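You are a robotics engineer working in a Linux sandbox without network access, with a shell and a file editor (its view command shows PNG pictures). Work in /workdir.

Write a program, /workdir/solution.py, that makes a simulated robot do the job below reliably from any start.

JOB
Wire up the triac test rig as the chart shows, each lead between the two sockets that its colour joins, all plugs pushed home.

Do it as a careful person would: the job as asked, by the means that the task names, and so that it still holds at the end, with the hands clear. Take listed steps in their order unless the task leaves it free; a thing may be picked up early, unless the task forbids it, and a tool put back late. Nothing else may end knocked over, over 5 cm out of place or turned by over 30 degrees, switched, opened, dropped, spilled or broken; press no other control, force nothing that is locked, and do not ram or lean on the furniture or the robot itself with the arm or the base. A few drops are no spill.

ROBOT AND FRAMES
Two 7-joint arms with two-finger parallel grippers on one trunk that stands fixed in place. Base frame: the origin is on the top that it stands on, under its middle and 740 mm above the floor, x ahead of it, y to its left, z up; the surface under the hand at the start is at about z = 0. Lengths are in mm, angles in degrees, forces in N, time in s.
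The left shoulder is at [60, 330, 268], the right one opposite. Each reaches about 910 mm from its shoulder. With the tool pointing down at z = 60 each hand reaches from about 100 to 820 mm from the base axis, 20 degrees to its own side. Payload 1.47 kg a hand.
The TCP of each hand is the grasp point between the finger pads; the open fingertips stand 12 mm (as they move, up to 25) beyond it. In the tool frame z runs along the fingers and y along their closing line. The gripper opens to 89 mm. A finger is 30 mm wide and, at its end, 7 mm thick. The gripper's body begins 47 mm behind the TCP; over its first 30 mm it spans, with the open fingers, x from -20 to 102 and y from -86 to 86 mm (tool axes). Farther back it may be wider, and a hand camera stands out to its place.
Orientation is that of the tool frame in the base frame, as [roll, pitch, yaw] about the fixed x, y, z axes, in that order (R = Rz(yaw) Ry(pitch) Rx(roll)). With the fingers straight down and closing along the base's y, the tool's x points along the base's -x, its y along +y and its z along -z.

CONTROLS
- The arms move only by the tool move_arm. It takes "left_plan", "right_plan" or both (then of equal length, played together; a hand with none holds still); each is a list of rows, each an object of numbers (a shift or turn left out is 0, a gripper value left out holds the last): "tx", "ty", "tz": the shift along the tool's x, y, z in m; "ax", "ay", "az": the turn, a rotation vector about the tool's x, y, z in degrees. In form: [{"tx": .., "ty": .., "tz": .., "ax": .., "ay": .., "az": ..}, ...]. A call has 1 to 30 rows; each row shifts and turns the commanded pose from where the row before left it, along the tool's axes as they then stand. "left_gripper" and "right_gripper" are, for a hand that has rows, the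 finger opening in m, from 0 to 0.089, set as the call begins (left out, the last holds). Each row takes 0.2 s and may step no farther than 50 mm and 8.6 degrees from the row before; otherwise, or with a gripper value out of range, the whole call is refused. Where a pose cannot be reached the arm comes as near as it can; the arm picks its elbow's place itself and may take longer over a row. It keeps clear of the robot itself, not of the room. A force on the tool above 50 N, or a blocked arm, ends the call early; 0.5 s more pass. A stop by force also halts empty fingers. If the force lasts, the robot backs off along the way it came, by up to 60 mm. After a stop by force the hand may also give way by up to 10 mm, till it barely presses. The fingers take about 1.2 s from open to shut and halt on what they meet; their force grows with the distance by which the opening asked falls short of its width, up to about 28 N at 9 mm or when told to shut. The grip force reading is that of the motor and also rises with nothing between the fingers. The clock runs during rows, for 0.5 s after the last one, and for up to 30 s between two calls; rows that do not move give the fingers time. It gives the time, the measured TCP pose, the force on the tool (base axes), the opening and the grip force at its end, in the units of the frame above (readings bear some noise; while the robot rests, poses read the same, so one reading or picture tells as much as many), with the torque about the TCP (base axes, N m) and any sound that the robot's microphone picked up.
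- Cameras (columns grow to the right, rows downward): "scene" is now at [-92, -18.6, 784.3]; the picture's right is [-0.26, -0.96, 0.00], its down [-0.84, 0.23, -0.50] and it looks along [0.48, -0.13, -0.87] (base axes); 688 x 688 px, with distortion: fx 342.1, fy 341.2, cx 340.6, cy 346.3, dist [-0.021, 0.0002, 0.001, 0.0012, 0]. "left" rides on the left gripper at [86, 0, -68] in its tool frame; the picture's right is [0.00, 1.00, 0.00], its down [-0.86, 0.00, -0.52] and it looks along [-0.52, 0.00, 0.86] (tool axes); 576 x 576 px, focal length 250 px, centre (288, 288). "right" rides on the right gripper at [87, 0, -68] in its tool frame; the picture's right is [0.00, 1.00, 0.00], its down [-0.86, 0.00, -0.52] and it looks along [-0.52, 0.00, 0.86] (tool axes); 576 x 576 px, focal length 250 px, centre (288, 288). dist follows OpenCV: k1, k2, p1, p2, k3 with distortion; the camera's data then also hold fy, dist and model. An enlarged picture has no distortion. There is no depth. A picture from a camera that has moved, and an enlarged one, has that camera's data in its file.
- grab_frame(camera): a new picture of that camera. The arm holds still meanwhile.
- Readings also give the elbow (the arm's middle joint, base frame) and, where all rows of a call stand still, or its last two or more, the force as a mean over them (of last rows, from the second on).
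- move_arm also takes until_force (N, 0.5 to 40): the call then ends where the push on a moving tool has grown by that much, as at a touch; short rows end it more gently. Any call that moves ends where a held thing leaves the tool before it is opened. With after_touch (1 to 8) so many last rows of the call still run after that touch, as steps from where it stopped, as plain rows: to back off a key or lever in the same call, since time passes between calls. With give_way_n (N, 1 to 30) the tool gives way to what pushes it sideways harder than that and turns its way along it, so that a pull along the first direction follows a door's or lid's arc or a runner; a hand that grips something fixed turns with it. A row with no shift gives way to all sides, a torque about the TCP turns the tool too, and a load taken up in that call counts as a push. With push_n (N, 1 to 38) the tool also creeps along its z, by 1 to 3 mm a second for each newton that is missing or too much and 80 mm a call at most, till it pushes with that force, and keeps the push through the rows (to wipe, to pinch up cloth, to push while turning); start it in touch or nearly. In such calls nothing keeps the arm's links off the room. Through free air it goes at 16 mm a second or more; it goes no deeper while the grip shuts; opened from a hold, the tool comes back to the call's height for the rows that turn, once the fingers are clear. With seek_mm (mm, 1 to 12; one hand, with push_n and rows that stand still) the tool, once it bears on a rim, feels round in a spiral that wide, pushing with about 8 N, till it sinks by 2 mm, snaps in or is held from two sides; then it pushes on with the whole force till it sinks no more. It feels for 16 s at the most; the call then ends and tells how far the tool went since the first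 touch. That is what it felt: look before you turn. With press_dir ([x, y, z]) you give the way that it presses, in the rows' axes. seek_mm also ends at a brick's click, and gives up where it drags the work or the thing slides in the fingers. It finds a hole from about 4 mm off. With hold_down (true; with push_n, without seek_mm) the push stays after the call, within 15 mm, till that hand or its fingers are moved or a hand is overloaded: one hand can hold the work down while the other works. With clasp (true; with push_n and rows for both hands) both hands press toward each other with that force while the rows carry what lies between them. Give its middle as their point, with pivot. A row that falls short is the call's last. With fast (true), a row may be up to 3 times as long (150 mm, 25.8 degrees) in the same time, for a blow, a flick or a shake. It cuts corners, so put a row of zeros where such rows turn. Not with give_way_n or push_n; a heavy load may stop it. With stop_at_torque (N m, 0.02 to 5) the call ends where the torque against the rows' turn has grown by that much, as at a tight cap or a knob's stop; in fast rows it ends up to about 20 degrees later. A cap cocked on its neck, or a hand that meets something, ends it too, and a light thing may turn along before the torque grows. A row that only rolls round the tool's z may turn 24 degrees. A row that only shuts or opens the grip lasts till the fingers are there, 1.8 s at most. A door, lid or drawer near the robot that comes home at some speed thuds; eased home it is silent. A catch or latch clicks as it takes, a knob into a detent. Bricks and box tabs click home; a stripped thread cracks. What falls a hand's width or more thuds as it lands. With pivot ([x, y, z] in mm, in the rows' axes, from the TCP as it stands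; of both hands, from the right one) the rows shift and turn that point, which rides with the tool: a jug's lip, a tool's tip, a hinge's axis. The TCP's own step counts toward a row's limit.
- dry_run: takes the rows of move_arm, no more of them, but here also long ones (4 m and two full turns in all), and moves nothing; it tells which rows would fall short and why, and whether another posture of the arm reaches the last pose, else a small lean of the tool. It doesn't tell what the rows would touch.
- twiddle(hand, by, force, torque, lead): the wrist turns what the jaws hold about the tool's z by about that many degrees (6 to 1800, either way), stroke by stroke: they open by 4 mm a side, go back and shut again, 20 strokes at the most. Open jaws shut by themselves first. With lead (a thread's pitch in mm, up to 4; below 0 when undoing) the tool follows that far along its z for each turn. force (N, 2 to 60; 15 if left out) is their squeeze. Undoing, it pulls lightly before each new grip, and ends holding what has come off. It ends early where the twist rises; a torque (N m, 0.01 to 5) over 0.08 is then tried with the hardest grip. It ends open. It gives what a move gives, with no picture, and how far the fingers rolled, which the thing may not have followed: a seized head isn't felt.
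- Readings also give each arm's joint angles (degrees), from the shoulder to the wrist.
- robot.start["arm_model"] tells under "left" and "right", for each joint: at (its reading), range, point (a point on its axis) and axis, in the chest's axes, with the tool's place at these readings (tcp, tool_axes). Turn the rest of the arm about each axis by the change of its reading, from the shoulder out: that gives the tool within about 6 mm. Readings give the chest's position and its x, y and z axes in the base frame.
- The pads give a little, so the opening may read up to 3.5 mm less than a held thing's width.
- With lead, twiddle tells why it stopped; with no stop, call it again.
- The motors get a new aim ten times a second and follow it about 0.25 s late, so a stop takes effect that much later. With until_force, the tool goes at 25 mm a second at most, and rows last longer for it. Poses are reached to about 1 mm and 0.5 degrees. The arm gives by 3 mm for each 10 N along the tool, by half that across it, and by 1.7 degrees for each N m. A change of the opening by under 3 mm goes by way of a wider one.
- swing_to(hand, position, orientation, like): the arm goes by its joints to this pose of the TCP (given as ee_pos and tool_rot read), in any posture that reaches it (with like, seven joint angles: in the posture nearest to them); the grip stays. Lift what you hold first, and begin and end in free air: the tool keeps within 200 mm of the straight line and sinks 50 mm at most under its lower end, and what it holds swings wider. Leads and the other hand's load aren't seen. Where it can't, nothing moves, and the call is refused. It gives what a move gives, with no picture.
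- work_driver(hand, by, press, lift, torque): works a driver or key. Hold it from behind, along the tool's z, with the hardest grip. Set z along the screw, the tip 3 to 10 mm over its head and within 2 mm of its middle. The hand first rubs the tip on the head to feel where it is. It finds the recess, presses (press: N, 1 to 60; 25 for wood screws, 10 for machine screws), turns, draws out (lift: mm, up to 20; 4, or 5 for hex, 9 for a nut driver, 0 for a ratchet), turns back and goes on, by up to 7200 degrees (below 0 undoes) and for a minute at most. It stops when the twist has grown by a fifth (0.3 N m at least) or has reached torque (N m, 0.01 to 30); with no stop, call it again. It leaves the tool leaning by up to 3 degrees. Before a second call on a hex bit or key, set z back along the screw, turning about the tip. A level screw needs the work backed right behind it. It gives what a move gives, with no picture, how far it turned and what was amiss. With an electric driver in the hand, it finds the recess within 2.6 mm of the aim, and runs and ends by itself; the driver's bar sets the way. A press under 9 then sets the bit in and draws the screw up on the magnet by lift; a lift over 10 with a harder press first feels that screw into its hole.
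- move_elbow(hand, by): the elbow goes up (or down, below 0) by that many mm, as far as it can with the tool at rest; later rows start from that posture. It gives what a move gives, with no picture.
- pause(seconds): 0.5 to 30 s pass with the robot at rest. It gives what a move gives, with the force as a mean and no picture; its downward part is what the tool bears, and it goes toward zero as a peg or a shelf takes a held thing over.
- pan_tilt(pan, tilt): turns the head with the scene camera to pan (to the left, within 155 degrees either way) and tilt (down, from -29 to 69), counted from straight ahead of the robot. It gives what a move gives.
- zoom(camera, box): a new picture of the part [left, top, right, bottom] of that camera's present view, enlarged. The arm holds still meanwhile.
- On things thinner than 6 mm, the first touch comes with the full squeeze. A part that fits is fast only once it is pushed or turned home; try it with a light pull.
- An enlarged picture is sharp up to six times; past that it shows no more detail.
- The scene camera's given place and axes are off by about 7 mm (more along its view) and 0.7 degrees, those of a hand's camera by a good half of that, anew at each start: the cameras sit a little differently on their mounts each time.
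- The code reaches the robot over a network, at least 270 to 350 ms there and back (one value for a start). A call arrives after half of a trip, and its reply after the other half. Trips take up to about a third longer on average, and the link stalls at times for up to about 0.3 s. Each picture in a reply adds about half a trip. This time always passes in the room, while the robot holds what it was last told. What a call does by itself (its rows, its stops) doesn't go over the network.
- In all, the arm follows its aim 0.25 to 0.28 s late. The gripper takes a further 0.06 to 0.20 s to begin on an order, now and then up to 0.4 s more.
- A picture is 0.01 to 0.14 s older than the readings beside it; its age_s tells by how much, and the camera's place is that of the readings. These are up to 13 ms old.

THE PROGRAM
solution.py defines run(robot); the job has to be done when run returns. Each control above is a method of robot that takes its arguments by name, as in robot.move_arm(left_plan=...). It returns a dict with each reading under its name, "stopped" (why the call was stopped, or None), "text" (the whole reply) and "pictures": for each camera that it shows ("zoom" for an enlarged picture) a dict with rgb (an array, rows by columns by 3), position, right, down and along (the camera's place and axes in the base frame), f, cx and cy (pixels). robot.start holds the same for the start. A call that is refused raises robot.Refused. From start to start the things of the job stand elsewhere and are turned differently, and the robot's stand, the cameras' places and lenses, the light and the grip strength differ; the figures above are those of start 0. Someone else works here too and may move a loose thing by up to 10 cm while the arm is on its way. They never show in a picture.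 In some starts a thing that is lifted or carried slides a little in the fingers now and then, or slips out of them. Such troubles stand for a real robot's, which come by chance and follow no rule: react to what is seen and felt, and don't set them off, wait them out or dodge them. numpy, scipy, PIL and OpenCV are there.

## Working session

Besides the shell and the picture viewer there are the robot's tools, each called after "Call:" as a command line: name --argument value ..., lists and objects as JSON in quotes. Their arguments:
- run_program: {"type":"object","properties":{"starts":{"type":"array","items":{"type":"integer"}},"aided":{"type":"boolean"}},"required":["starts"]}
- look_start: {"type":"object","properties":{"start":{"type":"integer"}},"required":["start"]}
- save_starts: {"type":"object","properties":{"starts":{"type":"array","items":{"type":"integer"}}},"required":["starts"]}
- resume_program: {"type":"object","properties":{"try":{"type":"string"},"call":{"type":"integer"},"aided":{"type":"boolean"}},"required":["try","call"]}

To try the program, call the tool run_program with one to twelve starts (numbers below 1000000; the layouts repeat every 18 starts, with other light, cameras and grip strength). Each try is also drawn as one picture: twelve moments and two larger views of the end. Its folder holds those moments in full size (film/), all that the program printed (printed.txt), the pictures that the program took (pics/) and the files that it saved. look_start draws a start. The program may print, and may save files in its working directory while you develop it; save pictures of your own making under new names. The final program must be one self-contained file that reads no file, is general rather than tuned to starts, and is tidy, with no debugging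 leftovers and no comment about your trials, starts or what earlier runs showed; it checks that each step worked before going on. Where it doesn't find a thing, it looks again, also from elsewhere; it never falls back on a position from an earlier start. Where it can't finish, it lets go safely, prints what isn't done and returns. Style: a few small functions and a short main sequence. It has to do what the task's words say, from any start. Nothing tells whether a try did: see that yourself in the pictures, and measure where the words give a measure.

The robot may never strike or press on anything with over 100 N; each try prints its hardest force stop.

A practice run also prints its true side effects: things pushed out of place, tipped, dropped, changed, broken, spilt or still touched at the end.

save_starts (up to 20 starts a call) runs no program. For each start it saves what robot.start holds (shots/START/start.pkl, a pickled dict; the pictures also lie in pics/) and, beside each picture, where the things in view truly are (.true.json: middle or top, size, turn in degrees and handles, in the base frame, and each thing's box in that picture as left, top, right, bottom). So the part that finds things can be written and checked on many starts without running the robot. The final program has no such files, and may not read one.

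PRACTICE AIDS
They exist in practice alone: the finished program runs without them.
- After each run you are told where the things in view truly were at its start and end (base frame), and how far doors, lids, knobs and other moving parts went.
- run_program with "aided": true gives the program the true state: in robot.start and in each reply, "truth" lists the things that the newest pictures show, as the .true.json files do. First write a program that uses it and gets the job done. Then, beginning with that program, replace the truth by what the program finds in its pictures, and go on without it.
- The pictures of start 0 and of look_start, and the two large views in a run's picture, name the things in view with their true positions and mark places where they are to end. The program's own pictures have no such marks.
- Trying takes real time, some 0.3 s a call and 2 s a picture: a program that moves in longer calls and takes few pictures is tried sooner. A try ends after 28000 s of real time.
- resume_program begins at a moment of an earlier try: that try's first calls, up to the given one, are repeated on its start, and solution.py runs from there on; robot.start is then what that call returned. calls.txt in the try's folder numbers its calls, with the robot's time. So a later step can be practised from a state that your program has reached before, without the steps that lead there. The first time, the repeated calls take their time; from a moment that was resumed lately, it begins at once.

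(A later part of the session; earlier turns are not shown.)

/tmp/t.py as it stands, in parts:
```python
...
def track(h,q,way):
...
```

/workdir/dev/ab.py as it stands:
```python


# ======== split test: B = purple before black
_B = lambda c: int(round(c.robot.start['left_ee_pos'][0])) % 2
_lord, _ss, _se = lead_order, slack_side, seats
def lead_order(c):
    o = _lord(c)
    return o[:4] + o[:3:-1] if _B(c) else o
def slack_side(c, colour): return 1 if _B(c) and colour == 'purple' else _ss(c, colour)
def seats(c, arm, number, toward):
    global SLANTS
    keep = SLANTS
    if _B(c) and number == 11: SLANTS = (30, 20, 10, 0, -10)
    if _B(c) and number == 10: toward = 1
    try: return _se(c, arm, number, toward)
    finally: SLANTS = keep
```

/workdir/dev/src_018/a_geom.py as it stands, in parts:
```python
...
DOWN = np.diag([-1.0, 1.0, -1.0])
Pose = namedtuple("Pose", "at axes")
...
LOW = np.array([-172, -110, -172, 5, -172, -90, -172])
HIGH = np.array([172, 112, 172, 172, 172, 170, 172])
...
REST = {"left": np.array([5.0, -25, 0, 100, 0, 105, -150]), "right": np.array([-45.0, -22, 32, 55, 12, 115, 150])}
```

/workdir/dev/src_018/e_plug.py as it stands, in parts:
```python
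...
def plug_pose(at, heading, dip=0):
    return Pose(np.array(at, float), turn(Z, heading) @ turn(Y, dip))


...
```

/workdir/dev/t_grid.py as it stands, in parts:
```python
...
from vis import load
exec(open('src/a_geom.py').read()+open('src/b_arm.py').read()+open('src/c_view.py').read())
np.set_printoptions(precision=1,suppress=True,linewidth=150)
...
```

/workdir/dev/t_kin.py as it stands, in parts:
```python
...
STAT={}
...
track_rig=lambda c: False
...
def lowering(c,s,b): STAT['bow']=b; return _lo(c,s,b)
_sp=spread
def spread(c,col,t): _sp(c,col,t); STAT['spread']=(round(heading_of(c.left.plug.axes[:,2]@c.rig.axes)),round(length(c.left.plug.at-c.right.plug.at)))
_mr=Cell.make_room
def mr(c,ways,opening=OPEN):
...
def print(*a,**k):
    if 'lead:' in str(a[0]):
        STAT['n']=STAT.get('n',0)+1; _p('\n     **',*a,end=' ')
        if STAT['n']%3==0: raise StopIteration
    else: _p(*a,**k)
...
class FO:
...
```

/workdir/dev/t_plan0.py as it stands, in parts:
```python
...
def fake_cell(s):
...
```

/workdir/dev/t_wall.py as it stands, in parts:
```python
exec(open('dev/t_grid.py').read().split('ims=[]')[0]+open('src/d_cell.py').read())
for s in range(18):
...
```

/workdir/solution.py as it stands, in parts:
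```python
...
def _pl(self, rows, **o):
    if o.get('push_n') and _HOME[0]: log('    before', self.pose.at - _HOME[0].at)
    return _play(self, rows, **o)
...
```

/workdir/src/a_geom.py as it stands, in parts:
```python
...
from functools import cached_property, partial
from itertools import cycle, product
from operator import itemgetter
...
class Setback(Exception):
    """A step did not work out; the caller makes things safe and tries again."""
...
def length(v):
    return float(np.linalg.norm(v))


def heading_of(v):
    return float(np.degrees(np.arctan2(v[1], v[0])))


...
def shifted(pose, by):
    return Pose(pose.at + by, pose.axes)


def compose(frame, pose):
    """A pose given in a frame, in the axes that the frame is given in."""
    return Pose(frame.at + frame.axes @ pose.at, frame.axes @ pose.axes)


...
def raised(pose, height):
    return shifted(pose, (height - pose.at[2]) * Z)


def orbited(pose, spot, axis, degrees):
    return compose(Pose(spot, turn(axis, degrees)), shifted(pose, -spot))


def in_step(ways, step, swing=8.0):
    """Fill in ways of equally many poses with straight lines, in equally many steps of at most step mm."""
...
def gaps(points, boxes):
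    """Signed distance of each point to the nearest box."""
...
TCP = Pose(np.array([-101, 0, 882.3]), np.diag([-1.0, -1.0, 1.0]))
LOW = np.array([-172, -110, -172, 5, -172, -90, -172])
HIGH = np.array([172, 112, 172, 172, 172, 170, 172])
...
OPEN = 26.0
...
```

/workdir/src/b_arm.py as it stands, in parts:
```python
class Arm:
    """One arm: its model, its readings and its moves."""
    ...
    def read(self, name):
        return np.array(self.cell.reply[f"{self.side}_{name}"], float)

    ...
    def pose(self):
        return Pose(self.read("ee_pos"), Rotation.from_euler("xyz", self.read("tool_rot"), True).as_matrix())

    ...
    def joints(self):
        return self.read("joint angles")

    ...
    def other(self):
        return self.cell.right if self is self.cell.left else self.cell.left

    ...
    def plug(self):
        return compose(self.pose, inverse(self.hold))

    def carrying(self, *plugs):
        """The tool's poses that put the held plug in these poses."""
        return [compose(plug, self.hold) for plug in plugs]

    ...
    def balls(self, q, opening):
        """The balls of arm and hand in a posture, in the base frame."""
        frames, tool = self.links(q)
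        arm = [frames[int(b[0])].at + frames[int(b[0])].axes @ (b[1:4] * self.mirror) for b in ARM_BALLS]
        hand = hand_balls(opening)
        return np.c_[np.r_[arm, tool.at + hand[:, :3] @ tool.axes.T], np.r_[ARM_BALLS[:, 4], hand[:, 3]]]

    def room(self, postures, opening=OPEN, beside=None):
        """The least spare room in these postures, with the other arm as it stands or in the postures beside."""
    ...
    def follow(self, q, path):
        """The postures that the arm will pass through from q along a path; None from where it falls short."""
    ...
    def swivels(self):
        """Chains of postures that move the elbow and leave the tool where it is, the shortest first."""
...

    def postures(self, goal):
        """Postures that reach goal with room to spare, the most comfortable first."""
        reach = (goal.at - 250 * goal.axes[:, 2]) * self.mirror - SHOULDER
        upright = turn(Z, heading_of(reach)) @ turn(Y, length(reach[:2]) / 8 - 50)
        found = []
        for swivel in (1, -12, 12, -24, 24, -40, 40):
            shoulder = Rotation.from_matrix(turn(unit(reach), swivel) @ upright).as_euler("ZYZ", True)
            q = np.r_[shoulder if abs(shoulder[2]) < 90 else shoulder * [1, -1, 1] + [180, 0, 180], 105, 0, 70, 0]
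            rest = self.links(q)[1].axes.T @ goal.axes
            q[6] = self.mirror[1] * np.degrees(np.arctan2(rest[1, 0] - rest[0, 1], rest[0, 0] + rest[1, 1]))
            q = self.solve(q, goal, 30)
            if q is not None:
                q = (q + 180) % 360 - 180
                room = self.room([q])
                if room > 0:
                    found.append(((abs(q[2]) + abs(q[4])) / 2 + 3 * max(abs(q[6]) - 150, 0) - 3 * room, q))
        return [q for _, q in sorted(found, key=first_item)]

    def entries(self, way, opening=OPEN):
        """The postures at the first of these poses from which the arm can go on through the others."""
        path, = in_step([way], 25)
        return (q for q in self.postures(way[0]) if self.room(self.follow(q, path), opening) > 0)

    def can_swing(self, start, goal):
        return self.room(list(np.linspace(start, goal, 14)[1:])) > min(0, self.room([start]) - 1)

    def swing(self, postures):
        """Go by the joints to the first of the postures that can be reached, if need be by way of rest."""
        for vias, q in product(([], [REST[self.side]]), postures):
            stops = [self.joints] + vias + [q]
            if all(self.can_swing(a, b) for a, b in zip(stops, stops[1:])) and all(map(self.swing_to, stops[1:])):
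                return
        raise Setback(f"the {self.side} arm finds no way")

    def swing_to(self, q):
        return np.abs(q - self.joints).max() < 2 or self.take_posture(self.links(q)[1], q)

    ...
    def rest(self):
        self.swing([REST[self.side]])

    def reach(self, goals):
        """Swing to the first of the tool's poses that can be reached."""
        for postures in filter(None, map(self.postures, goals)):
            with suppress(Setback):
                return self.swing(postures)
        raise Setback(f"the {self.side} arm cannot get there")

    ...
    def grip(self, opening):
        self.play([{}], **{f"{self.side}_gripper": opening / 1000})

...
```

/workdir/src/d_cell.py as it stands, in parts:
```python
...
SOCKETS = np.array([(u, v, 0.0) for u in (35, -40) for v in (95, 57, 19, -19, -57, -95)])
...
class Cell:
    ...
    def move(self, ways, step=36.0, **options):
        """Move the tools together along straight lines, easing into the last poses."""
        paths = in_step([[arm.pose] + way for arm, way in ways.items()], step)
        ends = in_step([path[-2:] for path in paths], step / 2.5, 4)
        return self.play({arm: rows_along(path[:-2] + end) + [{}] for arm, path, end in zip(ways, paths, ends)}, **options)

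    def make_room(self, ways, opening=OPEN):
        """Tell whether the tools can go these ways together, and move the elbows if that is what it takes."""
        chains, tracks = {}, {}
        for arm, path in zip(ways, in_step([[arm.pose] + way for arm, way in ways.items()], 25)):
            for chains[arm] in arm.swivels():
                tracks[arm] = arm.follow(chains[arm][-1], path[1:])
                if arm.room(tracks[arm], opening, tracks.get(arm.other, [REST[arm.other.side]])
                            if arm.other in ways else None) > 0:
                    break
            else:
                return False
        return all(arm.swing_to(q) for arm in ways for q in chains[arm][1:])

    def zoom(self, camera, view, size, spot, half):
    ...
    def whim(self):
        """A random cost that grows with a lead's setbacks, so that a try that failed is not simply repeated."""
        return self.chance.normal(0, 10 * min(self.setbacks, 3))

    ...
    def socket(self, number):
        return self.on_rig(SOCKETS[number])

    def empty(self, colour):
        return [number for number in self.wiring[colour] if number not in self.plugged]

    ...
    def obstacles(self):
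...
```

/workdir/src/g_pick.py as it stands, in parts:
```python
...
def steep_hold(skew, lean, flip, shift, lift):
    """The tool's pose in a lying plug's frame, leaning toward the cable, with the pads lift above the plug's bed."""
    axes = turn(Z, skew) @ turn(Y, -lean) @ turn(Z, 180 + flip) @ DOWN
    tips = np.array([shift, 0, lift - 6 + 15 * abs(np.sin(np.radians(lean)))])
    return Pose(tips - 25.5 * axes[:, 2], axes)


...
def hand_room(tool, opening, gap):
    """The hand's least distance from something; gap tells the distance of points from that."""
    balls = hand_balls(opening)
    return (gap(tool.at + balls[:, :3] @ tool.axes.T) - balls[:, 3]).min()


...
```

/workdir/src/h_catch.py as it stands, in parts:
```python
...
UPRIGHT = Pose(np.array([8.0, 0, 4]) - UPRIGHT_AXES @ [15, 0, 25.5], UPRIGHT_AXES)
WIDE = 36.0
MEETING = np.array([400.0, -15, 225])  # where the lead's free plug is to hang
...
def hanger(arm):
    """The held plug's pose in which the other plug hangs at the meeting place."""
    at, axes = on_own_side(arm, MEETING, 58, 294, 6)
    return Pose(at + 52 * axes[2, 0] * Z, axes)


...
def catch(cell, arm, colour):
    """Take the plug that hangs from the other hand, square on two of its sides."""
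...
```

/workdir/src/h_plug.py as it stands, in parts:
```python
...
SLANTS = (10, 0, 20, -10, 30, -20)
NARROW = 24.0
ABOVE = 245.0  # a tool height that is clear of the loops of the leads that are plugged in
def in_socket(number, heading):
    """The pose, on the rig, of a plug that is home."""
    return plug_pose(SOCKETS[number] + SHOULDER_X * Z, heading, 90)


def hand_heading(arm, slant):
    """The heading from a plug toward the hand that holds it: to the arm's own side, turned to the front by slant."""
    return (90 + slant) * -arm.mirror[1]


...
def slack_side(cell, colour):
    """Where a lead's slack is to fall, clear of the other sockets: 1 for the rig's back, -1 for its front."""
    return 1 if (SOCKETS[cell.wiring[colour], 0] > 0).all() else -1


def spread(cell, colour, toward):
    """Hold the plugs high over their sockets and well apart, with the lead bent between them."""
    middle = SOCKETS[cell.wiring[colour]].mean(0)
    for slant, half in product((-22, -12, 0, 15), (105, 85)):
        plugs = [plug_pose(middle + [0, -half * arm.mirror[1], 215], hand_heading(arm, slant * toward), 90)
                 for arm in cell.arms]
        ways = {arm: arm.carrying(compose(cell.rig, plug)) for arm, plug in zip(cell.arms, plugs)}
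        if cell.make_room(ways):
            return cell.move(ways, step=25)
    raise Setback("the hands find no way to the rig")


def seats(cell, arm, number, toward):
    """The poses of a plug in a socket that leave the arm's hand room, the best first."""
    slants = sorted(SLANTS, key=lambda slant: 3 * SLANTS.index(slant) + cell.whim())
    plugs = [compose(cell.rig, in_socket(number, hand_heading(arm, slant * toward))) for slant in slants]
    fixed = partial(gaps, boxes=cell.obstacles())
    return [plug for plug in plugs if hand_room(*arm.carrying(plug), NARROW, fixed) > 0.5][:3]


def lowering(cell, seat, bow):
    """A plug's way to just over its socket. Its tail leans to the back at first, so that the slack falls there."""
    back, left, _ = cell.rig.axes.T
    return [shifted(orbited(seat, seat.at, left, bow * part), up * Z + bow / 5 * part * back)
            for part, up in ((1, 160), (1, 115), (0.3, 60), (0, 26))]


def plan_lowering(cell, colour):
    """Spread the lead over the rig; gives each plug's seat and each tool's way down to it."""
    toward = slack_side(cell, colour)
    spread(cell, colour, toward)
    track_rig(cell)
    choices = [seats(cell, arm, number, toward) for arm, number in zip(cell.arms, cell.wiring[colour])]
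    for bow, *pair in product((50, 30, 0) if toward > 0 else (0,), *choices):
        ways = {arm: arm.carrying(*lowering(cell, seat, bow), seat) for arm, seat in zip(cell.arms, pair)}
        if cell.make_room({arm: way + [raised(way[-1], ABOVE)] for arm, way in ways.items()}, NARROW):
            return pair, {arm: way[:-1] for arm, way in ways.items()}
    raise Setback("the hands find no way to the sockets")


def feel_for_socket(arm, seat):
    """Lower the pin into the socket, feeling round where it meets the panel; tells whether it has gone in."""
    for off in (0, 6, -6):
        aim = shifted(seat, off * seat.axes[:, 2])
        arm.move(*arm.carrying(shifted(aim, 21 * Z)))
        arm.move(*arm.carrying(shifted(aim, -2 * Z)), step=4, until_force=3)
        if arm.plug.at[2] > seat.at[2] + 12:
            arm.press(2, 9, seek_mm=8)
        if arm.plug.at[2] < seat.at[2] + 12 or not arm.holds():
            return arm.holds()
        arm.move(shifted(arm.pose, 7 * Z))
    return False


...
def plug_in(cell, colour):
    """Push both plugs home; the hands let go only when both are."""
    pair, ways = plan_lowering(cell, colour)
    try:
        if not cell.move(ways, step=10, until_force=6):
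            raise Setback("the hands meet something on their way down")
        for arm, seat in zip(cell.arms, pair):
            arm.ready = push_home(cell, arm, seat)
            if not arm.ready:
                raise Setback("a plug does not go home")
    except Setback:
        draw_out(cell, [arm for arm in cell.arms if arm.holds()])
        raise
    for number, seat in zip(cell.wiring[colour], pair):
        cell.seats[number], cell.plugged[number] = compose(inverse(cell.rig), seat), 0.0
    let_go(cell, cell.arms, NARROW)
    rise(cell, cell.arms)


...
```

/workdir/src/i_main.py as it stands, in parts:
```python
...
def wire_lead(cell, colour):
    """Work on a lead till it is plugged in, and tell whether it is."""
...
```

```bash
cd /workdir; python - <<'EOF'
def sub(f, a, b, n=1):
    s=open(f).read(); assert s.count(a)>=1, (f, a); open(f,'w').write(s.replace(a,b,n))
sub('src/b_arm.py','''        """Go by the joints to the first of the postures that can be reached, if need be by way of rest."""
        for vias, q in product(([], [REST[self.side]]), postures):
            stops = [self.joints] + vias + [q]
            if all(self.can_swing(a, b) for a, b in zip(stops, stops[1:])) and all(map(self.swing_to, stops[1:])):
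                return
        raise Setback(f"the {self.side} arm finds no way")
''','''        """Go by the joints to the first of the postures that can be reached."""
        if not any(all(map(self.swing_to, stops)) for stops in self.routes(postures)):
            raise Setback(f"the {self.side} arm finds no way")
''')
sub('src/b_arm.py','''    def swing(self, postures):''','''    def routes(self, postures):
        """Ways to swing to one of the postures: straight there or, with an empty hand, by way of rest."""
        for vias, q in product([[]] if self.hold else [[], [REST[self.side]]], postures):
            stops = [self.joints, *vias, q]
            if all(map(self.can_swing, stops, stops[1:])):
                yield stops[1:]

    def swing(self, postures):''')
sub('src/b_arm.py','''        return (q for q in self.postures(way[0]) if self.room(self.follow(q, path), opening) > 0)''',
'''        return (q for q in self.postures(way[0])
                if self.room(self.follow(q, path), opening) > 0 and any(self.routes([q])))''')
sub('src/h_plug.py','''    fixed = partial(gaps, boxes=cell.obstacles())
    return [plug for plug in plugs if hand_room(*arm.carrying(plug), NARROW, fixed) > 0.5][:3]''',
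'''    fixed = partial(gaps, boxes=cell.obstacles())
    return [plug for plug, tool in zip(plugs, arm.carrying(*plugs))
            if hand_room(tool, NARROW, fixed) > 0.5 and arm.postures(tool)][:4]''')
EOF
cd dev; (PB=1 python t_kin.py "[8,10,11]" 1 > /tmp/k0.txt 2>&1 &  PB=1 python t_kin.py "[12,13,17]" 1 > /tmp/k1.txt 2>&1; wait); cat /tmp/k0.txt /tmp/k1.txt | grep -E "^[0-9]|purple|black|\*\*|!!| t |check|Error"; (python t_kin.py "[7,9,10,14]" 2 > /tmp/k0.txt 2>&1 &  python t_kin.py "[12,13,15,16]" 2 > /tmp/k1.txt 2>&1; wait); cat /tmp/k0.txt /tmp/k1.txt | grep -E "^[0-9]|purple|black|\*\*|!!| t |check|Error"
```

```text
8 [ 358. -102.   48.] -4 wall -490
   purple r [ 225. -347.] lean 25  shift 0 open 26 spread (68, 210) [100, 270] bow 50
   black l [198. 266.] lean 25  shift 0 open 26 spread (112, 210) [80, 270] bow 0
   t 613 {'hand_over': 224, 'plug_in': 238} cpu 37
10 [343. -94.  48.] -2 wall -490
   purple r [ 351. -418.] lean 0 flip shift 0 open 26 [sw catc r 29]spread (68, 210) [100, 270] bow 50
   black l [299. 236.] lean 0  shift 0 open 26 spread (112, 210) [80, 270] bow 0
   t 630 {'hand_over': 221, 'plug_in': 243} cpu 51
11 [ 343. -107.   48.] -2 wall -490
   purple r [ 220. -377.] lean 25  shift 0 open 26 
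     ** The purple lead: the plug hangs turned out of the hand's reach. [sw catc r 29][sw plug r 30][sw plug r 83]spread (68, 210) [90, 280] bow 50
   black l [150.  74.] lean 0  shift 0 open 26 spread (112, 210) [80, 270] bow 0
   t 699 {'hand_over': 238, 'plug_in': 236} cpu 42
12 [ 327. -102.   48.] 2 wall -490
   purple r [ 200. -421.] lean 45  shift 0 open 26 turn 30 spread (68, 210) [100, 270] bow 50
   black l [214. 181.] lean 25  shift 0 open 26 spread (112, 210) [80, 270] bow 0
   t 763 {'hand_over': 225, 'plug_in': 238} cpu 47
13 [354. -90.  48.] 3 wall -490
   purple r [ 372. -406.] lean 0 flip shift 0 open 26 turn -90 [sw hand r 30]spread (68, 210) [100, 260] bow 50
   black l [376. 238.] lean 0 flip shift 0 open 26 turn 90 [sw plug r 30]spread (112, 210) [80, 260] bow 0
   t 788 {'hand_over': 243, 'plug_in': 248} cpu 61
17 [ 351. -103.   48.] -1 wall -490
     ** The yellow lead: the plug hangs turned out of the hand's reach. [sw catc r 29]spread (68, 210) [90, 250] bow 50
   purple r [ 308. -413.] lean 0  shift 0 open 26 turn 60 spread (68, 210) [100, 270] bow 50
   black l [255. 233.] lean 25  shift 0 open 26 spread (112, 210) [80, 270] bow 0
   t 637 {'hand_over': 233, 'plug_in': 238} cpu 38
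7 [ 397. -105.   48.] 4 wall -490
     ** The green lead: the hands find no way to the rig. 
     ** The green lead: the hands find no way to the rig. 
     ** The green lead: the hands find no way to the rig. spread (112, 210) [False, False] bow 0
   black l [207. 228.] lean 25  shift 0 open 26 spread (112, 210) [80, 280] bow 0
   purple r [ 287. -421.] lean 25  shift 0 open 26 [sw hand l 27]spread (112, 210) [70, 280] bow 0
   t 721 {'hand_over': 222, 'plug_in': 248} cpu 48
9 [ 363. -187.   48.] 1 wall -590
     ** The red lead: no plug is to be seen that a hand can take.    red r [ 162. -364.] lean 58  shift -18 open 26 spread (68, 210) [120, 270] bow 50
   black l [198. 114.] lean 0  shift 0 open 26 [sw catc l 85]turn 60 turn -60 spread (112, 210) [80, 280] bow 0
   purple not in the stored views
   t 529 {'hand_over': 240, 'plug_in': 236} cpu 53
10 [343. -94.  48.] -2 wall -490
   black l [299. 236.] lean 0  shift 0 open 26 spread (112, 210) [80, 280] bow 0
   purple r [ 351. -418.] lean 0 flip shift 0 open 26 turn 30 [sw plug r 27][sw plug r 30]spread (112, 210) [70, 280] bow 0
   t 621 {'hand_over': 229, 'plug_in': 248} cpu 36
14 [404. -92.  48.] -2 wall -492
   black l [201. 219.] lean 25  shift 0 open 26 [sw catc l 60]turn 60 turn -60 spread (112, 210) [80, 280] bow 0
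   purple r [ 217. -424.] lean 23  shift 0 open 34 spread (112, 210) [70, 280] bow 0
   t 802 {'hand_over': 236, 'plug_in': 240} cpu 47
12 [ 327. -102.   48.] 2 wall -490
     ** The green lead: the hands find no way to the rig. 
     ** The green lead: the hands find no way to the rig. 
     ** The green lead: the hands find no way to the rig. spread (112, 210) [False, False] bow 0
   black l [214. 181.] lean 25  shift 0 open 26 spread (112, 210) [80, 280] bow 0
   purple r [ 200. -421.] lean 45  shift 0 open 26 [sw hand l 27][sw plug l 29]spread (112, 210) [70, 280] bow 0
   t 728 {'hand_over': 233, 'plug_in': 248} cpu 51
13 [354. -90.  48.] 3 wall -490
   black l [376. 238.] lean 0 flip shift 0 open 26 spread (112, 210) [80, 280] bow 0
   purple r [ 372. -406.] lean 0 flip shift 0 open 26 spread (112, 210) [70, 280] bow 0
   t 764 {'hand_over': 240, 'plug_in': 240} cpu 45
15 [ 365. -260.   48.] -3 wall -642
     ** The blue lead: the hands find no way to change places. 
     ** The blue lead: the right arm finds no way.    !! short catch right [ 170.  -55. -107.   51.  -11.  118.  109.]
     ** The blue lead: the right arm finds no way. spread (68, 210) [False, False] bow 50
   check: the right arm finds no way
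   black l [327.  87.] lean 0  shift 0 open 26 [sw catc l 85][sw catc r 87]turn 60 [sw catc r 87][sw hand r 29]spread (112, 210) [80, 280] bow 0
   purple not in the stored views
   t 486 {'hand_over': 263, 'plug_in': 246} cpu 35
16 [ 386. -104.   48.] -1 wall -490
   black l [206. 191.] lean 25  shift 0 open 26 spread (112, 210) [80, 280] bow 0
   purple r [ 175. -412.] lean 45  shift 0 open 26 spread (112, 210) [70, 280] bow 0
   t 779 {'hand_over': 231, 'plug_in': 242} cpu 51
```

```bash
cd /workdir/dev; (python t_kin.py "[7]" 2 v > /tmp/k0.txt 2>&1 &  python t_kin.py "[12,13,15]" 2 v > /tmp/k1.txt 2>&1; wait); grep -A14 "green l" /tmp/k0.txt | cut -c1-220; grep -A8 "green l" /tmp/k1.txt | head -10| cut -c1-220;  sed -n '/^15/,$p' /tmp/k1.txt | grep -A40 "blue l" | cut -c1-220
```

```text
   green l [205.  31.] lean 0  shift 0 open 26       no catch right 7 16 limit [  8.5  28.2  52.6  37.1 -19.6 124.3  69. ]
turn 60       no plug_in right 0 13 limit None
      no plug_in right 0 13 limit None
      no plug_in right 0 12 limit None
      no plug_in right 0 12 limit None
      no plug_in right 0 12 limit None
      no plug_in right 0 11 limit None
      no plug_in right 0 12 limit None
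      no plug_in right 0 11 limit None

     ** The green lead: the hands find no way to the rig.       no plug_in right 0 13 limit None
      no plug_in right 0 13 limit None
      no plug_in right 0 12 limit None
      no plug_in right 0 12 limit None
      no plug_in right 0 12 limit None
      no plug_in right 0 11 limit None
      no plug_in right 0 12 limit None
      no plug_in right 0 11 limit None

     ** The green lead: the hands find no way to the rig.       no plug_in right 0 13 limit None
      no plug_in right 0 13 limit None
      no plug_in right 0 12 limit None
      no plug_in right 0 12 limit None
      no plug_in right 0 12 limit None
      no plug_in right 0 11 limit None
      no plug_in right 0 12 limit None
      no plug_in right 0 11 limit None

     ** The green lead: the hands find no way to the rig. spread (112, 210) [False, False] bow 0
   black l [207. 228.] lean 25  shift 0 open 26 spread (112, 210) [80, 280] bow 0
   purple r [ 287. -421.] lean 25  shift 0 open 26 [sw hand l 27]spread (112, 210) [70, 280] bow 0
   t 721 {'hand_over': 222, 'plug_in': 248} cpu 49
   green l [227.  56.] lean 25  shift 0 open 26       no catch right 7 16 limit [  8.4  28.2  52.5  37.2 -19.5 124.2  69.1]
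turn 60       no plug_in right 0 13 limit None
      no plug_in right 0 13 limit None
      no plug_in right 0 13 limit None
      no plug_in right 0 13 limit None
      no plug_in right 0 13 limit None
      no plug_in right 0 13 limit None
      no plug_in right 0 13 limit None
      no plug_in right 0 13 limit None
--
   blue l [218.  19.] lean 0  shift 0 open 26       no catch right 5 16 limit [110.5 -18.3 -83.9 109.9  18.5  72.3  90.1]
[sw catc r 29]turn -30 [sw catc r 30]      no hand_over left 0 12 limit None
      no hand_over left 0 12 limit None
      no hand_over left 0 13 limit None
      no hand_over left 0 13 limit None
      no hand_over left 0 13 limit None
      no hand_over left 0 13 limit None

     ** The blue lead: the hands find no way to change places. 
     ** The blue lead: the right arm finds no way.    !! short catch right [ 170.  -55. -107.   51.  -11.  118.  109.]

     ** The blue lead: the right arm finds no way. spread (68, 210) [False, False] bow 50
   check: the right arm finds no way
   green not in the stored views
   black l [327.  87.] lean 0  shift 0 open 26 [sw catc l 85][sw catc r 87]turn 60 [sw catc r 87][sw hand r 29]spread (112, 210) [80, 280] bow 0
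   purple not in the stored views
   t 486 {'hand_over': 263, 'plug_in': 246} cpu 30
```

```bash
cd /workdir; sed -i 's/LOW = np.array(\[-172, -110, -172, 5, -172, -90, -172\])/LOW = np.array([-172, -110, -172, 33, -172, -90, -172])/' src/b_arm.py; sed -i 's/at, axes = on_own_side(arm, MEETING, 58, 294, 6)/at, axes = on_own_side(arm, MEETING, 58, 294, HANG_LEAN)/; s/^WIDE = 36.0/WIDE = 36.0\nHANG_LEAN = 6.0/' src/h_catch.py
cat > dev/t_mid.py <<'EOF'
# t_mid.py "[(x,y,z,lean),..]" n : kinematics of catch..plug_in only
import sys; ARG=sys.argv[1:]; sys.argv=['x','[]']
exec(open('/workdir/dev/t_kin.py').read())
cells=[fake_cell(s)[0] for s in (7,12,15,4)]
plug_spots,rough_plug,Outline=plug_spots_,(lambda v,c,h,*a:h),FO
OUT=[]
_p=lambda *a,**k: OUT.append(' '.join(map(str,a)))
import builtins
_setq=setq; QS=[]
def setq(c,arm,q): _setq(c,arm,q); QS.append(q)
for x,y,z,lean in eval(ARG[0]):
    MEETING[:]=x,y,z; HANG_LEAN=lean; OUT.clear(); QS.clear(); bad=0; N=int(ARG[1]); T0=time.time()
    for i in range(N):
        rng=np.random.default_rng(i); c=cells[i%4]; c.plugged={}; STAT.update(t=0,d={},c=c,n=0); KEEP[0]=None; c.setbacks=0; c.chance=np.random.default_rng(i)
        col=list(c.wiring)[rng.integers(6)]
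        for a in c.arms: setq(c,a,REST[a.side]); a.hold=None; a.ready=False
        arm=c.arms[i//4%2]; arm.hold=steep_hold(0,rng.choice([0,0,25,25,45]),rng.choice([0,0,180]),0,2); arm.grip(0)
        try:
            arm.reach([Pose(np.array([300,-220*arm.mirror[1],530.]),DOWN)]); wire_lead(c,col)
        except (StopIteration,Setback): pass
        bad+=bool(c.empty(col))
    T=' '.join(OUT); Q=np.array(QS)
    builtins.print((x,y,z,lean),'fail',bad,'setbacks',Counter(o.split('lead: ')[1][:34] for o in OUT if 'lead: ' in o).most_common(),'turns',T.count('turn '),'sw',T.count('[sw'),'!!',T.count('!!'),'q4 1%%: %.0f'%np.percentile(Q[:,3],1),'q1 99%%: %.0f q3 %.0f'%tuple(np.percentile(abs(Q[:,[0,2]]),99,axis=0)),'%.0fs'%(time.time()-T0),flush=True)
EOF
cd dev; (python t_mid.py "[(400,-15,225,6),(400,-15,225,16),(400,-15,205,12)]" 24 > /tmp/k0.txt 2>&1 &  python t_mid.py "[(360,-15,225,6),(360,-15,225,16),(380,-15,215,16)]" 24 > /tmp/k1.txt 2>&1; wait); cat /tmp/k0.txt /tmp/k1.txt
```

```text
(400, -15, 225, 6) fail 0 setbacks [] turns 7 sw 12 !! 0 q4 1%: 64 q1 99%: 112 q3 136 77s
(400, -15, 225, 16) fail 0 setbacks [('the plug hangs turned out of the h', 1)] turns 5 sw 11 !! 0 q4 1%: 74 q1 99%: 112 q3 136 81s
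(400, -15, 205, 12) fail 0 setbacks [] turns 8 sw 12 !! 0 q4 1%: 68 q1 99%: 116 q3 110 79s
(360, -15, 225, 6) fail 0 setbacks [] turns 8 sw 16 !! 0 q4 1%: 64 q1 99%: 81 q3 76 78s
(360, -15, 225, 16) fail 1 setbacks [('the hands find no way to the socke', 3)] turns 8 sw 12 !! 0 q4 1%: 70 q1 99%: 98 q3 74 91s
(380, -15, 215, 16) fail 1 setbacks [('the hands find no way to the socke', 3)] turns 7 sw 42 !! 0 q4 1%: 76 q1 99%: 166 q3 118 106s
```

```bash
cd /workdir/dev; python - <<'EOF'
s=open('t_mid.py').read()
s=s.replace("        bad+=bool(c.empty(col))\n","""        bad+=bool(c.empty(col))
        if c.empty(col) and len(ARG)>2:
            builtins.print(i,col,c.rig.at,c.wall,c.left.joints.round(),c.right.joints.round())
            VERB=True; keep=print; print=builtins.print
            with suppress(Setback): plan_lowering(c,col)
            VERB=False; print=keep
""")
open('t_mid.py','w').write(s)
EOF
(python t_mid.py "[(360,-15,225,16)]" 24 v > /tmp/k0.txt 2>&1 &  python t_mid.py "[(380,-15,215,16)]" 24 v > /tmp/k1.txt 2>&1; wait); head -8 /tmp/k0.txt | cut -c1-200; head -8 /tmp/k1.txt | cut -c1-200
```

```text
9 green [ 327.4 -102.    48. ] -490.0 [ 38. -47.  12. 159.  34.  35. 141.] [ -99. -101.   26.  153.   68.  154.   54.]
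      no plug_in left 3 20 room -9 obst ball 43 [270. -46. 219.   4.] 167 other 11 [ 49. -27.   8. 153.  42.  24. 125.]
      no plug_in right 1 20 room -6 obst ball 7 [ 46. -22. 278.  62.] 2 other 33 [ -95. -104.   32.  153.   75.  157.   51.]
      no plug_in left 5 22 room -2 obst ball 43 [270. -46. 219.   4.] 167 other 18 [ 49. -27.   8. 153.  42.  24. 124.]
      no plug_in right 2 22 room -1 obst ball 7 [ 43. -26. 315.  62.] 7 other 38 [-93. -98.  37. 149.  72. 155.  40.]
      no plug_in left 6 23 room -2 obst ball 43 [270. -46. 219.   4.] 167 other 18 [ 49. -27.   8. 153.  42.  24. 124.]
      no plug_in right 6 23 room -2 obst ball 7 [ 36. -37. 359.  62.] 9 other 18 [-87. -91.  51. 136.  70. 153.  16.]
      no plug_in left 3 20 room -8 obst ball 43 [270. -46. 219.   4.] 167 other 12 [ 49. -27.   8. 153.  42.  24. 125.]
3 purple [ 410.7 -197.4   48. ] -590.0 [ 153.   -6. -101.  120.   21.   26.  139.] [ 12. -43. -34. 147.  15.  63.  97.]
      no plug_in left 4 23 limit [ 170.9  -31.5 -113.6  103.6   -0.6   37.7  128.6]
      no plug_in left 3 22 limit [ 168.9  -29.1 -112.3  106.3    0.3   35.4  131. ]
      no plug_in left 3 22 limit [ 168.9  -29.1 -112.3  106.3    0.3   35.4  131. ]
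      no plug_in left 3 22 limit [ 168.9  -29.1 -112.3  106.3    0.3   35.4  131. ]
      no plug_in left 4 23 limit [ 171.8  -25.  -115.7  109.4    0.6   29.2  139.6]
      no plug_in left 2 20 limit [ 169.1  -24.1 -113.3  111.    -0.2   28.4  141.9]
      no plug_in left 2 20 limit [ 169.1  -24.1 -113.3  111.    -0.2   28.4  141.9]
```

```bash
cd /workdir; python - <<'EOF'
def sub(f, a, b, n=1):
    s=open(f).read(); assert s.count(a)>=1, (f, a); open(f,'w').write(s.replace(a,b,n))
sub('src/b_arm.py','''                    found.append(((abs(q[2]) + abs(q[4])) / 2 + 3 * max(abs(q[6]) - 150, 0) - 3 * room, q))''',
'''                    found.append((0.8 * abs(q[2]) + abs(q[4]) / 2 + 3 * max(abs(q[6]) - 150, 0) - 4 * min(room, 15), q))''')
sub('src/b_arm.py','''        """Ways to swing to one of the postures: straight there or, with an empty hand, by way of rest."""
        for vias, q in product([[]] if self.hold else [[], [REST[self.side]]], postures):
''','''        """Ways to swing to one of the postures: straight there or, with an empty hand, by way of rest or high up."""
        rest = REST[self.side]
        high = [np.r_[q[0], 0, q[2], 75, q[4:]] for q in (self.joints, rest)]
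        for vias, q in product([[]] if self.hold else [[], [rest], high], postures):
''')
sub('src/b_arm.py','''    def postures(self, goal):''','''    def track(self, path, opening, beside):
        """How to move the elbow so that the tool can follow a path, and the postures on that path; or None."""
        for chain in self.swivels():
            postures = self.follow(chain[-1], path[1:])
            if self.room(postures, opening, beside) > 0:
                return chain[1:], postures
        return None

    def can_go(self, way):
        """Whether the tool could go this way if the other arm were out of it."""
        return bool(self.track(*in_step([[self.pose] + way], 25), OPEN - 2, [REST[self.other.side]]))

    def postures(self, goal):''')
sub('src/d_cell.py','''        chains, tracks = {}, {}
        for arm, path in zip(ways, in_step([[arm.pose] + way for arm, way in ways.items()], 25)):
            for chains[arm] in arm.swivels():
                tracks[arm] = arm.follow(chains[arm][-1], path[1:])
                if arm.room(tracks[arm], opening, tracks.get(arm.other, [REST[arm.other.side]])
                            if arm.other in ways else None) > 0:
                    break
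            else:
                return False
        return all(arm.swing_to(q) for arm in ways for q in chains[arm][1:])
''','''        chains, beside = {}, [REST["right" if next(iter(ways)) is self.left else "left"]] if len(ways) > 1 else None
        for arm, path in zip(ways, in_step([[arm.pose] + way for arm, way in ways.items()], 25)):
            found = arm.track(path, opening, beside)
            if not found:
                return False
            chains[arm], beside = found
        return all(arm.swing_to(q) for arm in ways for q in chains[arm])
''')
s=open('src/h_plug.py').read()
a=s.index('def spread(cell'); b=s.index('def feel_for_socket')
s=s[:a]+'''def seats(cell, arm, number, toward):
    """The poses of a plug in a socket that leave the arm's hand room, the best first."""
    slants = sorted(SLANTS, key=lambda slant: 3 * SLANTS.index(slant) + cell.whim())
    plugs = [compose(cell.rig, in_socket(number, hand_heading(arm, slant * toward))) for slant in slants]
    fixed = partial(gaps, boxes=cell.obstacles())
    return [plug for plug, tool in zip(plugs, arm.carrying(*plugs))
            if hand_room(tool, NARROW, fixed) > 0.5 and arm.postures(tool)]


def lowering(cell, seat, bow):
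    """A plug's way to just over its socket. Its tail leans to the back at first, so that the slack falls there."""
    back, left, _ = cell.rig.axes.T
    return [shifted(orbited(seat, seat.at, left, bow * part), up * Z + bow / 5 * part * back)
            for part, up in ((1, 160), (1, 115), (0.3, 60), (0, 26))]


def ways_down(cell, arm, colour, bow):
    """Seats that the arm can get to, each with the tool's way: high over the rig and well to its side, down, and up."""
    numbers, toward = cell.wiring[colour], slack_side(cell, colour)
    apart = SOCKETS[numbers].mean(0) + [0, -105 * arm.mirror[1], 215]
    for seat in seats(cell, arm, numbers[arm is cell.right], toward):
        for slant in (-22, -8, 8):
            spread = compose(cell.rig, plug_pose(apart, hand_heading(arm, slant * toward), 90))
            way = arm.carrying(spread, *lowering(cell, seat, bow), seat)
            if arm.can_go(way + [raised(way[-1], ABOVE)]):
                yield seat, way
                break


def plan_lowering(cell, colour):
    """Each plug's seat, and each tool's way to it."""
    for bow in (50, 30, 0) if slack_side(cell, colour) > 0 else (0,):
        for pair in product(*[islice(ways_down(cell, arm, colour, bow), 2) for arm in cell.arms]):
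            ways = {arm: way for arm, (_, way) in zip(cell.arms, pair)}
            if cell.make_room(ways, NARROW):
                return [seat for seat, _ in pair], ways
    cell.arms[cell.setbacks % 2].ready = False
    raise Setback("the hands find no way to the sockets")


'''+s[b:]
s=s.replace('''    pair, ways = plan_lowering(cell, colour)
    try:
        if not cell.move(ways, step=10, until_force=6):''','''    pair, ways = plan_lowering(cell, colour)
    cell.move({arm: way[:1] for arm, way in ways.items()}, step=25)
    if track_rig(cell):
        raise Setback("the rig has moved")
    try:
        if not cell.move({arm: way[1:-1] for arm, way in ways.items()}, step=10, until_force=6):''')
open('src/h_plug.py','w').write(s)
sub('src/a_geom.py','import cycle, product','import cycle, islice, product')
sub('dev/t_kin.py','''_sp=spread
def spread(c,col,t): _sp(c,col,t); STAT['spread']=(round(heading_of(c.left.plug.axes[:,2]@c.rig.axes)),round(length(c.left.plug.at-c.right.plug.at)))
''','''_pl=plan_lowering
def plan_lowering(c,col):
    t=time.time(); r=_pl(c,col); STAT['spread']=[round(heading_of(-w[0].axes[:,2]@c.rig.axes)%360) for w in r[1].values()],round(time.time()-t); return r
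''')
EOF
cd dev; (python t_mid.py "[(400,-15,220,6),(400,-15,220,14)]" 40 v > /tmp/k0.txt 2>&1 &  python t_mid.py "[(380,-15,220,6),(380,-15,220,14)]" 40 v > /tmp/k1.txt 2>&1; wait); cat /tmp/k0.txt /tmp/k1.txt | cut -c1-220 | head -40
```

```text
(400, -15, 220, 6) fail 0 setbacks [('the hands find no way to the socke', 8)] turns 11 sw 6 !! 0 q4 1%: 65 q1 99%: 50 q3 71 172s
(400, -15, 220, 14) fail 0 setbacks [('the hands find no way to the socke', 9), ('the plug hangs turned out of the h', 1)] turns 9 sw 4 !! 0 q4 1%: 69 q1 99%: 47 q3 63 173s
(380, -15, 220, 6) fail 0 setbacks [('the hands find no way to the socke', 13)] turns 13 sw 65 !! 0 q4 1%: 65 q1 99%: 166 q3 128 233s
(380, -15, 220, 14) fail 0 setbacks [('the hands find no way to the socke', 14)] turns 12 sw 69 !! 0 q4 1%: 70 q1 99%: 166 q3 126 229s
```

```bash
cd /workdir/dev; cat >> t_mid.py <<'EOF'
EOF
python - <<'EOF'
s=open('t_mid.py').read()
s=s.replace("for x,y,z,lean in eval","""_pl2=plan_lowering
def why(c,a,way):
    path,=in_step([[a.pose]+way],25); P=a.follow(a.joints,path[1:])
    for i,q in enumerate(P):
        if q is None or (q<LOW).any() or (q>HIGH).any(): return 'limit',i,len(P),(q if q is not None else P[i-1] if i else a.joints).round().tolist()
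        r=a.room([q],24,[REST[a.other.side]])
        if r<=0:
            B=a.balls(q,24); sp=gaps(B[:,:3],c.obstacles())-B[:,3]; k=sp.argmin(); return 'room %.0f'%r,i,len(P),'ball',int(k),'%.0f'%sp[k],'other %.0f'%apart(B[None],a.other.balls(REST[a.other.side],OPEN)[None]),q.round().tolist()
def plan_lowering(c,col):
    try: return _pl2(c,col)
    except Setback:
        if len(ARG)>2:
            n=[len(list(islice(ways_down(c,a,col,0),2))) for a in c.arms]; builtins.print(col,c.rig.at.round(),n,[a.joints.round().tolist() for a in c.arms])
            for a,k in zip(c.arms,n):
                if not k:
                    cg=Arm.can_go; L=[]; Arm.can_go=lambda s,w: L.append(why(c,s,w)); list(ways_down(c,a,col,0)); Arm.can_go=cg; builtins.print('   ',a.side,len(L),L[:3])
        raise
for x,y,z,lean in eval""").replace("if c.empty(col) and len(ARG)>2","if 0")
open('t_mid.py','w').write(s)
EOF
python t_mid.py "[(400,-15,220,10)]" 32 v | cut -c1-330
```

```text
purple [ 397. -105.   48.] [0, 2] [[-6.0, 2.0, 41.0, 73.0, 9.0, 102.0, 112.0], [-10.0, -27.0, 38.0, 146.0, 81.0, 49.0, 57.0]]
    left 0 []
red [ 365. -260.   48.] [0, 2] [[2.0, 1.0, 33.0, 73.0, 9.0, 102.0, 112.0], [-10.0, 11.0, 33.0, 120.0, 56.0, 76.0, 22.0]]
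    left 0 []
black [ 411. -197.   48.] [0, 2] [[16.0, 29.0, 38.0, 38.0, -10.0, 122.0, 62.0], [-6.0, 18.0, 36.0, 101.0, 26.0, 86.0, 62.0]]
    left 0 []
yellow [ 327. -102.   48.] [0, 2] [[19.0, 33.0, 47.0, 31.0, -17.0, 126.0, 66.0], [-10.0, 26.0, 35.0, 100.0, 35.0, 92.0, 73.0]]
    left 6 [('limit', 0, 31, [19.0, 33.0, 47.0, 31.0, -17.0, 126.0, 66.0]), ('limit', 0, 30, [19.0, 33.0, 47.0, 31.0, -17.0, 126.0, 66.0]), ('limit', 0, 30, [19.0, 33.0, 47.0, 31.0, -17.0, 126.0, 66.0])]
purple [ 365. -260.   48.] [0, 2] [[-0.0, 1.0, 35.0, 73.0, 9.0, 102.0, 112.0], [-15.0, -15.0, 37.0, 136.0, 66.0, 63.0, 96.0]]
    left 0 []
red [ 411. -197.   48.] [0, 2] [[2.0, 1.0, 33.0, 73.0, 9.0, 102.0, 112.0], [-11.0, -7.0, 32.0, 135.0, 68.0, 62.0, 45.0]]
    left 0 []
blue [ 411. -197.   48.] [0, 2] [[3.0, 1.0, 32.0, 73.0, 9.0, 102.0, 112.0], [-8.0, 12.0, 37.0, 109.0, 36.0, 81.0, 53.0]]
    left 0 []
(400, -15, 220, 10) fail 0 setbacks [('the hands find no way to the socke', 7)] turns 9 sw 6 !! 0 q4 1%: 67 q1 99%: 57 q3 94 232s
```

```bash
cd /workdir; sed -i 's/LOW = np.array(\[-172, -110, -172, 33,/LOW = np.array([-172, -110, -172, 46,/' src/b_arm.py; python - <<'EOF'
def sub(f, a, b, n=1):
    s=open(f).read(); assert s.count(a)>=1, (f, a); open(f,'w').write(s.replace(a,b,n))
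sub('src/h_plug.py','''    return [plug for plug, tool in zip(plugs, arm.carrying(*plugs))
            if hand_room(tool, NARROW, fixed) > 0.5 and arm.postures(tool)]''','''    return [plug for plug in plugs if hand_room(*arm.carrying(plug), NARROW, fixed) > 0.5]''')
EOF
cd dev; (python t_mid.py "[(400,-15,220,10)]" 72 v > /tmp/k0.txt 2>&1 &  python t_mid.py "[(400,-25,215,16)]" 72 v > /tmp/k1.txt 2>&1; wait); cat /tmp/k0.txt /tmp/k1.txt | cut -c1-330 | head -40
```

```text
yellow [ 327. -102.   48.] [0, 2] [[19.0, 33.0, 47.0, 31.0, -17.0, 126.0, 66.0], [-10.0, 26.0, 35.0, 100.0, 35.0, 92.0, 73.0]]
    left 18 [('limit', 0, 30, [19.0, 33.0, 47.0, 31.0, -17.0, 126.0, 66.0]), ('limit', 0, 29, [19.0, 33.0, 47.0, 31.0, -17.0, 126.0, 66.0]), ('limit', 0, 30, [19.0, 33.0, 47.0, 31.0, -17.0, 126.0, 66.0])]
(400, -15, 220, 10) fail 0 setbacks [('the hands find no way to the socke', 1)] turns 23 sw 12 !! 0 q4 1%: 67 q1 99%: 72 q3 122 374s
green [ 327. -102.   48.] [2, 0] [[3.0, 24.0, 26.0, 98.0, 36.0, 88.0, 95.0], [11.0, 33.0, 53.0, 37.0, -12.0, 125.0, 68.0]]
    right 18 [('limit', 0, 34, [11.0, 33.0, 53.0, 37.0, -12.0, 125.0, 68.0]), ('limit', 0, 33, [11.0, 33.0, 53.0, 37.0, -12.0, 125.0, 68.0]), ('limit', 0, 32, [11.0, 33.0, 53.0, 37.0, -12.0, 125.0, 68.0])]
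(400, -25, 215, 16) fail 0 setbacks [('the hands find no way to the socke', 1), ('the plug hangs turned out of the h', 1)] turns 21 sw 13 !! 1 q4 1%: 73 q1 99%: 50 q3 72 370s
```

```bash
cd /workdir; grep -n "^LOW" src/b_arm.py; cd dev; python - <<'EOF'
s=open('t_mid.py').read()
s=s.replace("def setq(c,arm,q): _setq(c,arm,q); QS.append(q)","""def setq(c,arm,q):
    if q[3]<44 and arm.joints[3]>=44 and len(ARG)>2: import traceback; builtins.print('q4',arm.side,q.round(),[f.name for f in traceback.extract_stack()[-9:-1]],arm.pose.at.round())
    _setq(c,arm,q); QS.append(q)""")
open('t_mid.py','w').write(s)
EOF
python t_mid.py "[(400,-15,220,10)]" 32 v | cut -c1-250
```

```text
q4 right [  9.  49.  37.  43.   3. 131.  52.] ['wire_lead', 'advance', 'g', 'catch', 'move', 'move', 'play', 'call'] [459. -56. 311.]
q4 right [ 13.  30.  51.  40. -15. 122.  68.] ['wire_lead', 'advance', 'g', 'catch', 'move', 'move', 'play', 'call'] [431.  -5. 479.]
q4 right [  20.   23.   19.   42.    2.  122. -119.] ['wire_lead', 'advance', 'g', 'catch', 'move', 'move', 'play', 'call'] [451. -59. 492.]
q4 left [ 14.  27.  38.  42.  -8. 120.  65.] ['wire_lead', 'advance', 'g', 'catch', 'move', 'move', 'play', 'call'] [449.  22. 475.]
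q4 left [ 11.  27.  48.  42. -12. 121.  73.] ['wire_lead', 'advance', 'g', 'catch', 'move', 'move', 'play', 'call'] [434.  17. 486.]
yellow [ 327. -102.   48.] [0, 2] [[19.0, 33.0, 47.0, 31.0, -17.0, 126.0, 66.0], [-10.0, 26.0, 35.0, 100.0, 35.0, 92.0, 73.0]]
    left 18 [('limit', 0, 30, [19.0, 33.0, 47.0, 31.0, -17.0, 126.0, 66.0]), ('limit', 0, 29, [19.0, 33.0, 47.0, 31.0, -17.0, 126.0, 66.0]), ('limit', 0, 30, [19.0, 33.0, 47.0, 31.0, -17.0, 126.0, 66.0])]
(400, -15, 220, 10) fail 0 setbacks [('the hands find no way to the socke', 1)] turns 8 sw 3 !! 0 q4 1%: 66 q1 99%: 39 q3 65 106s
```

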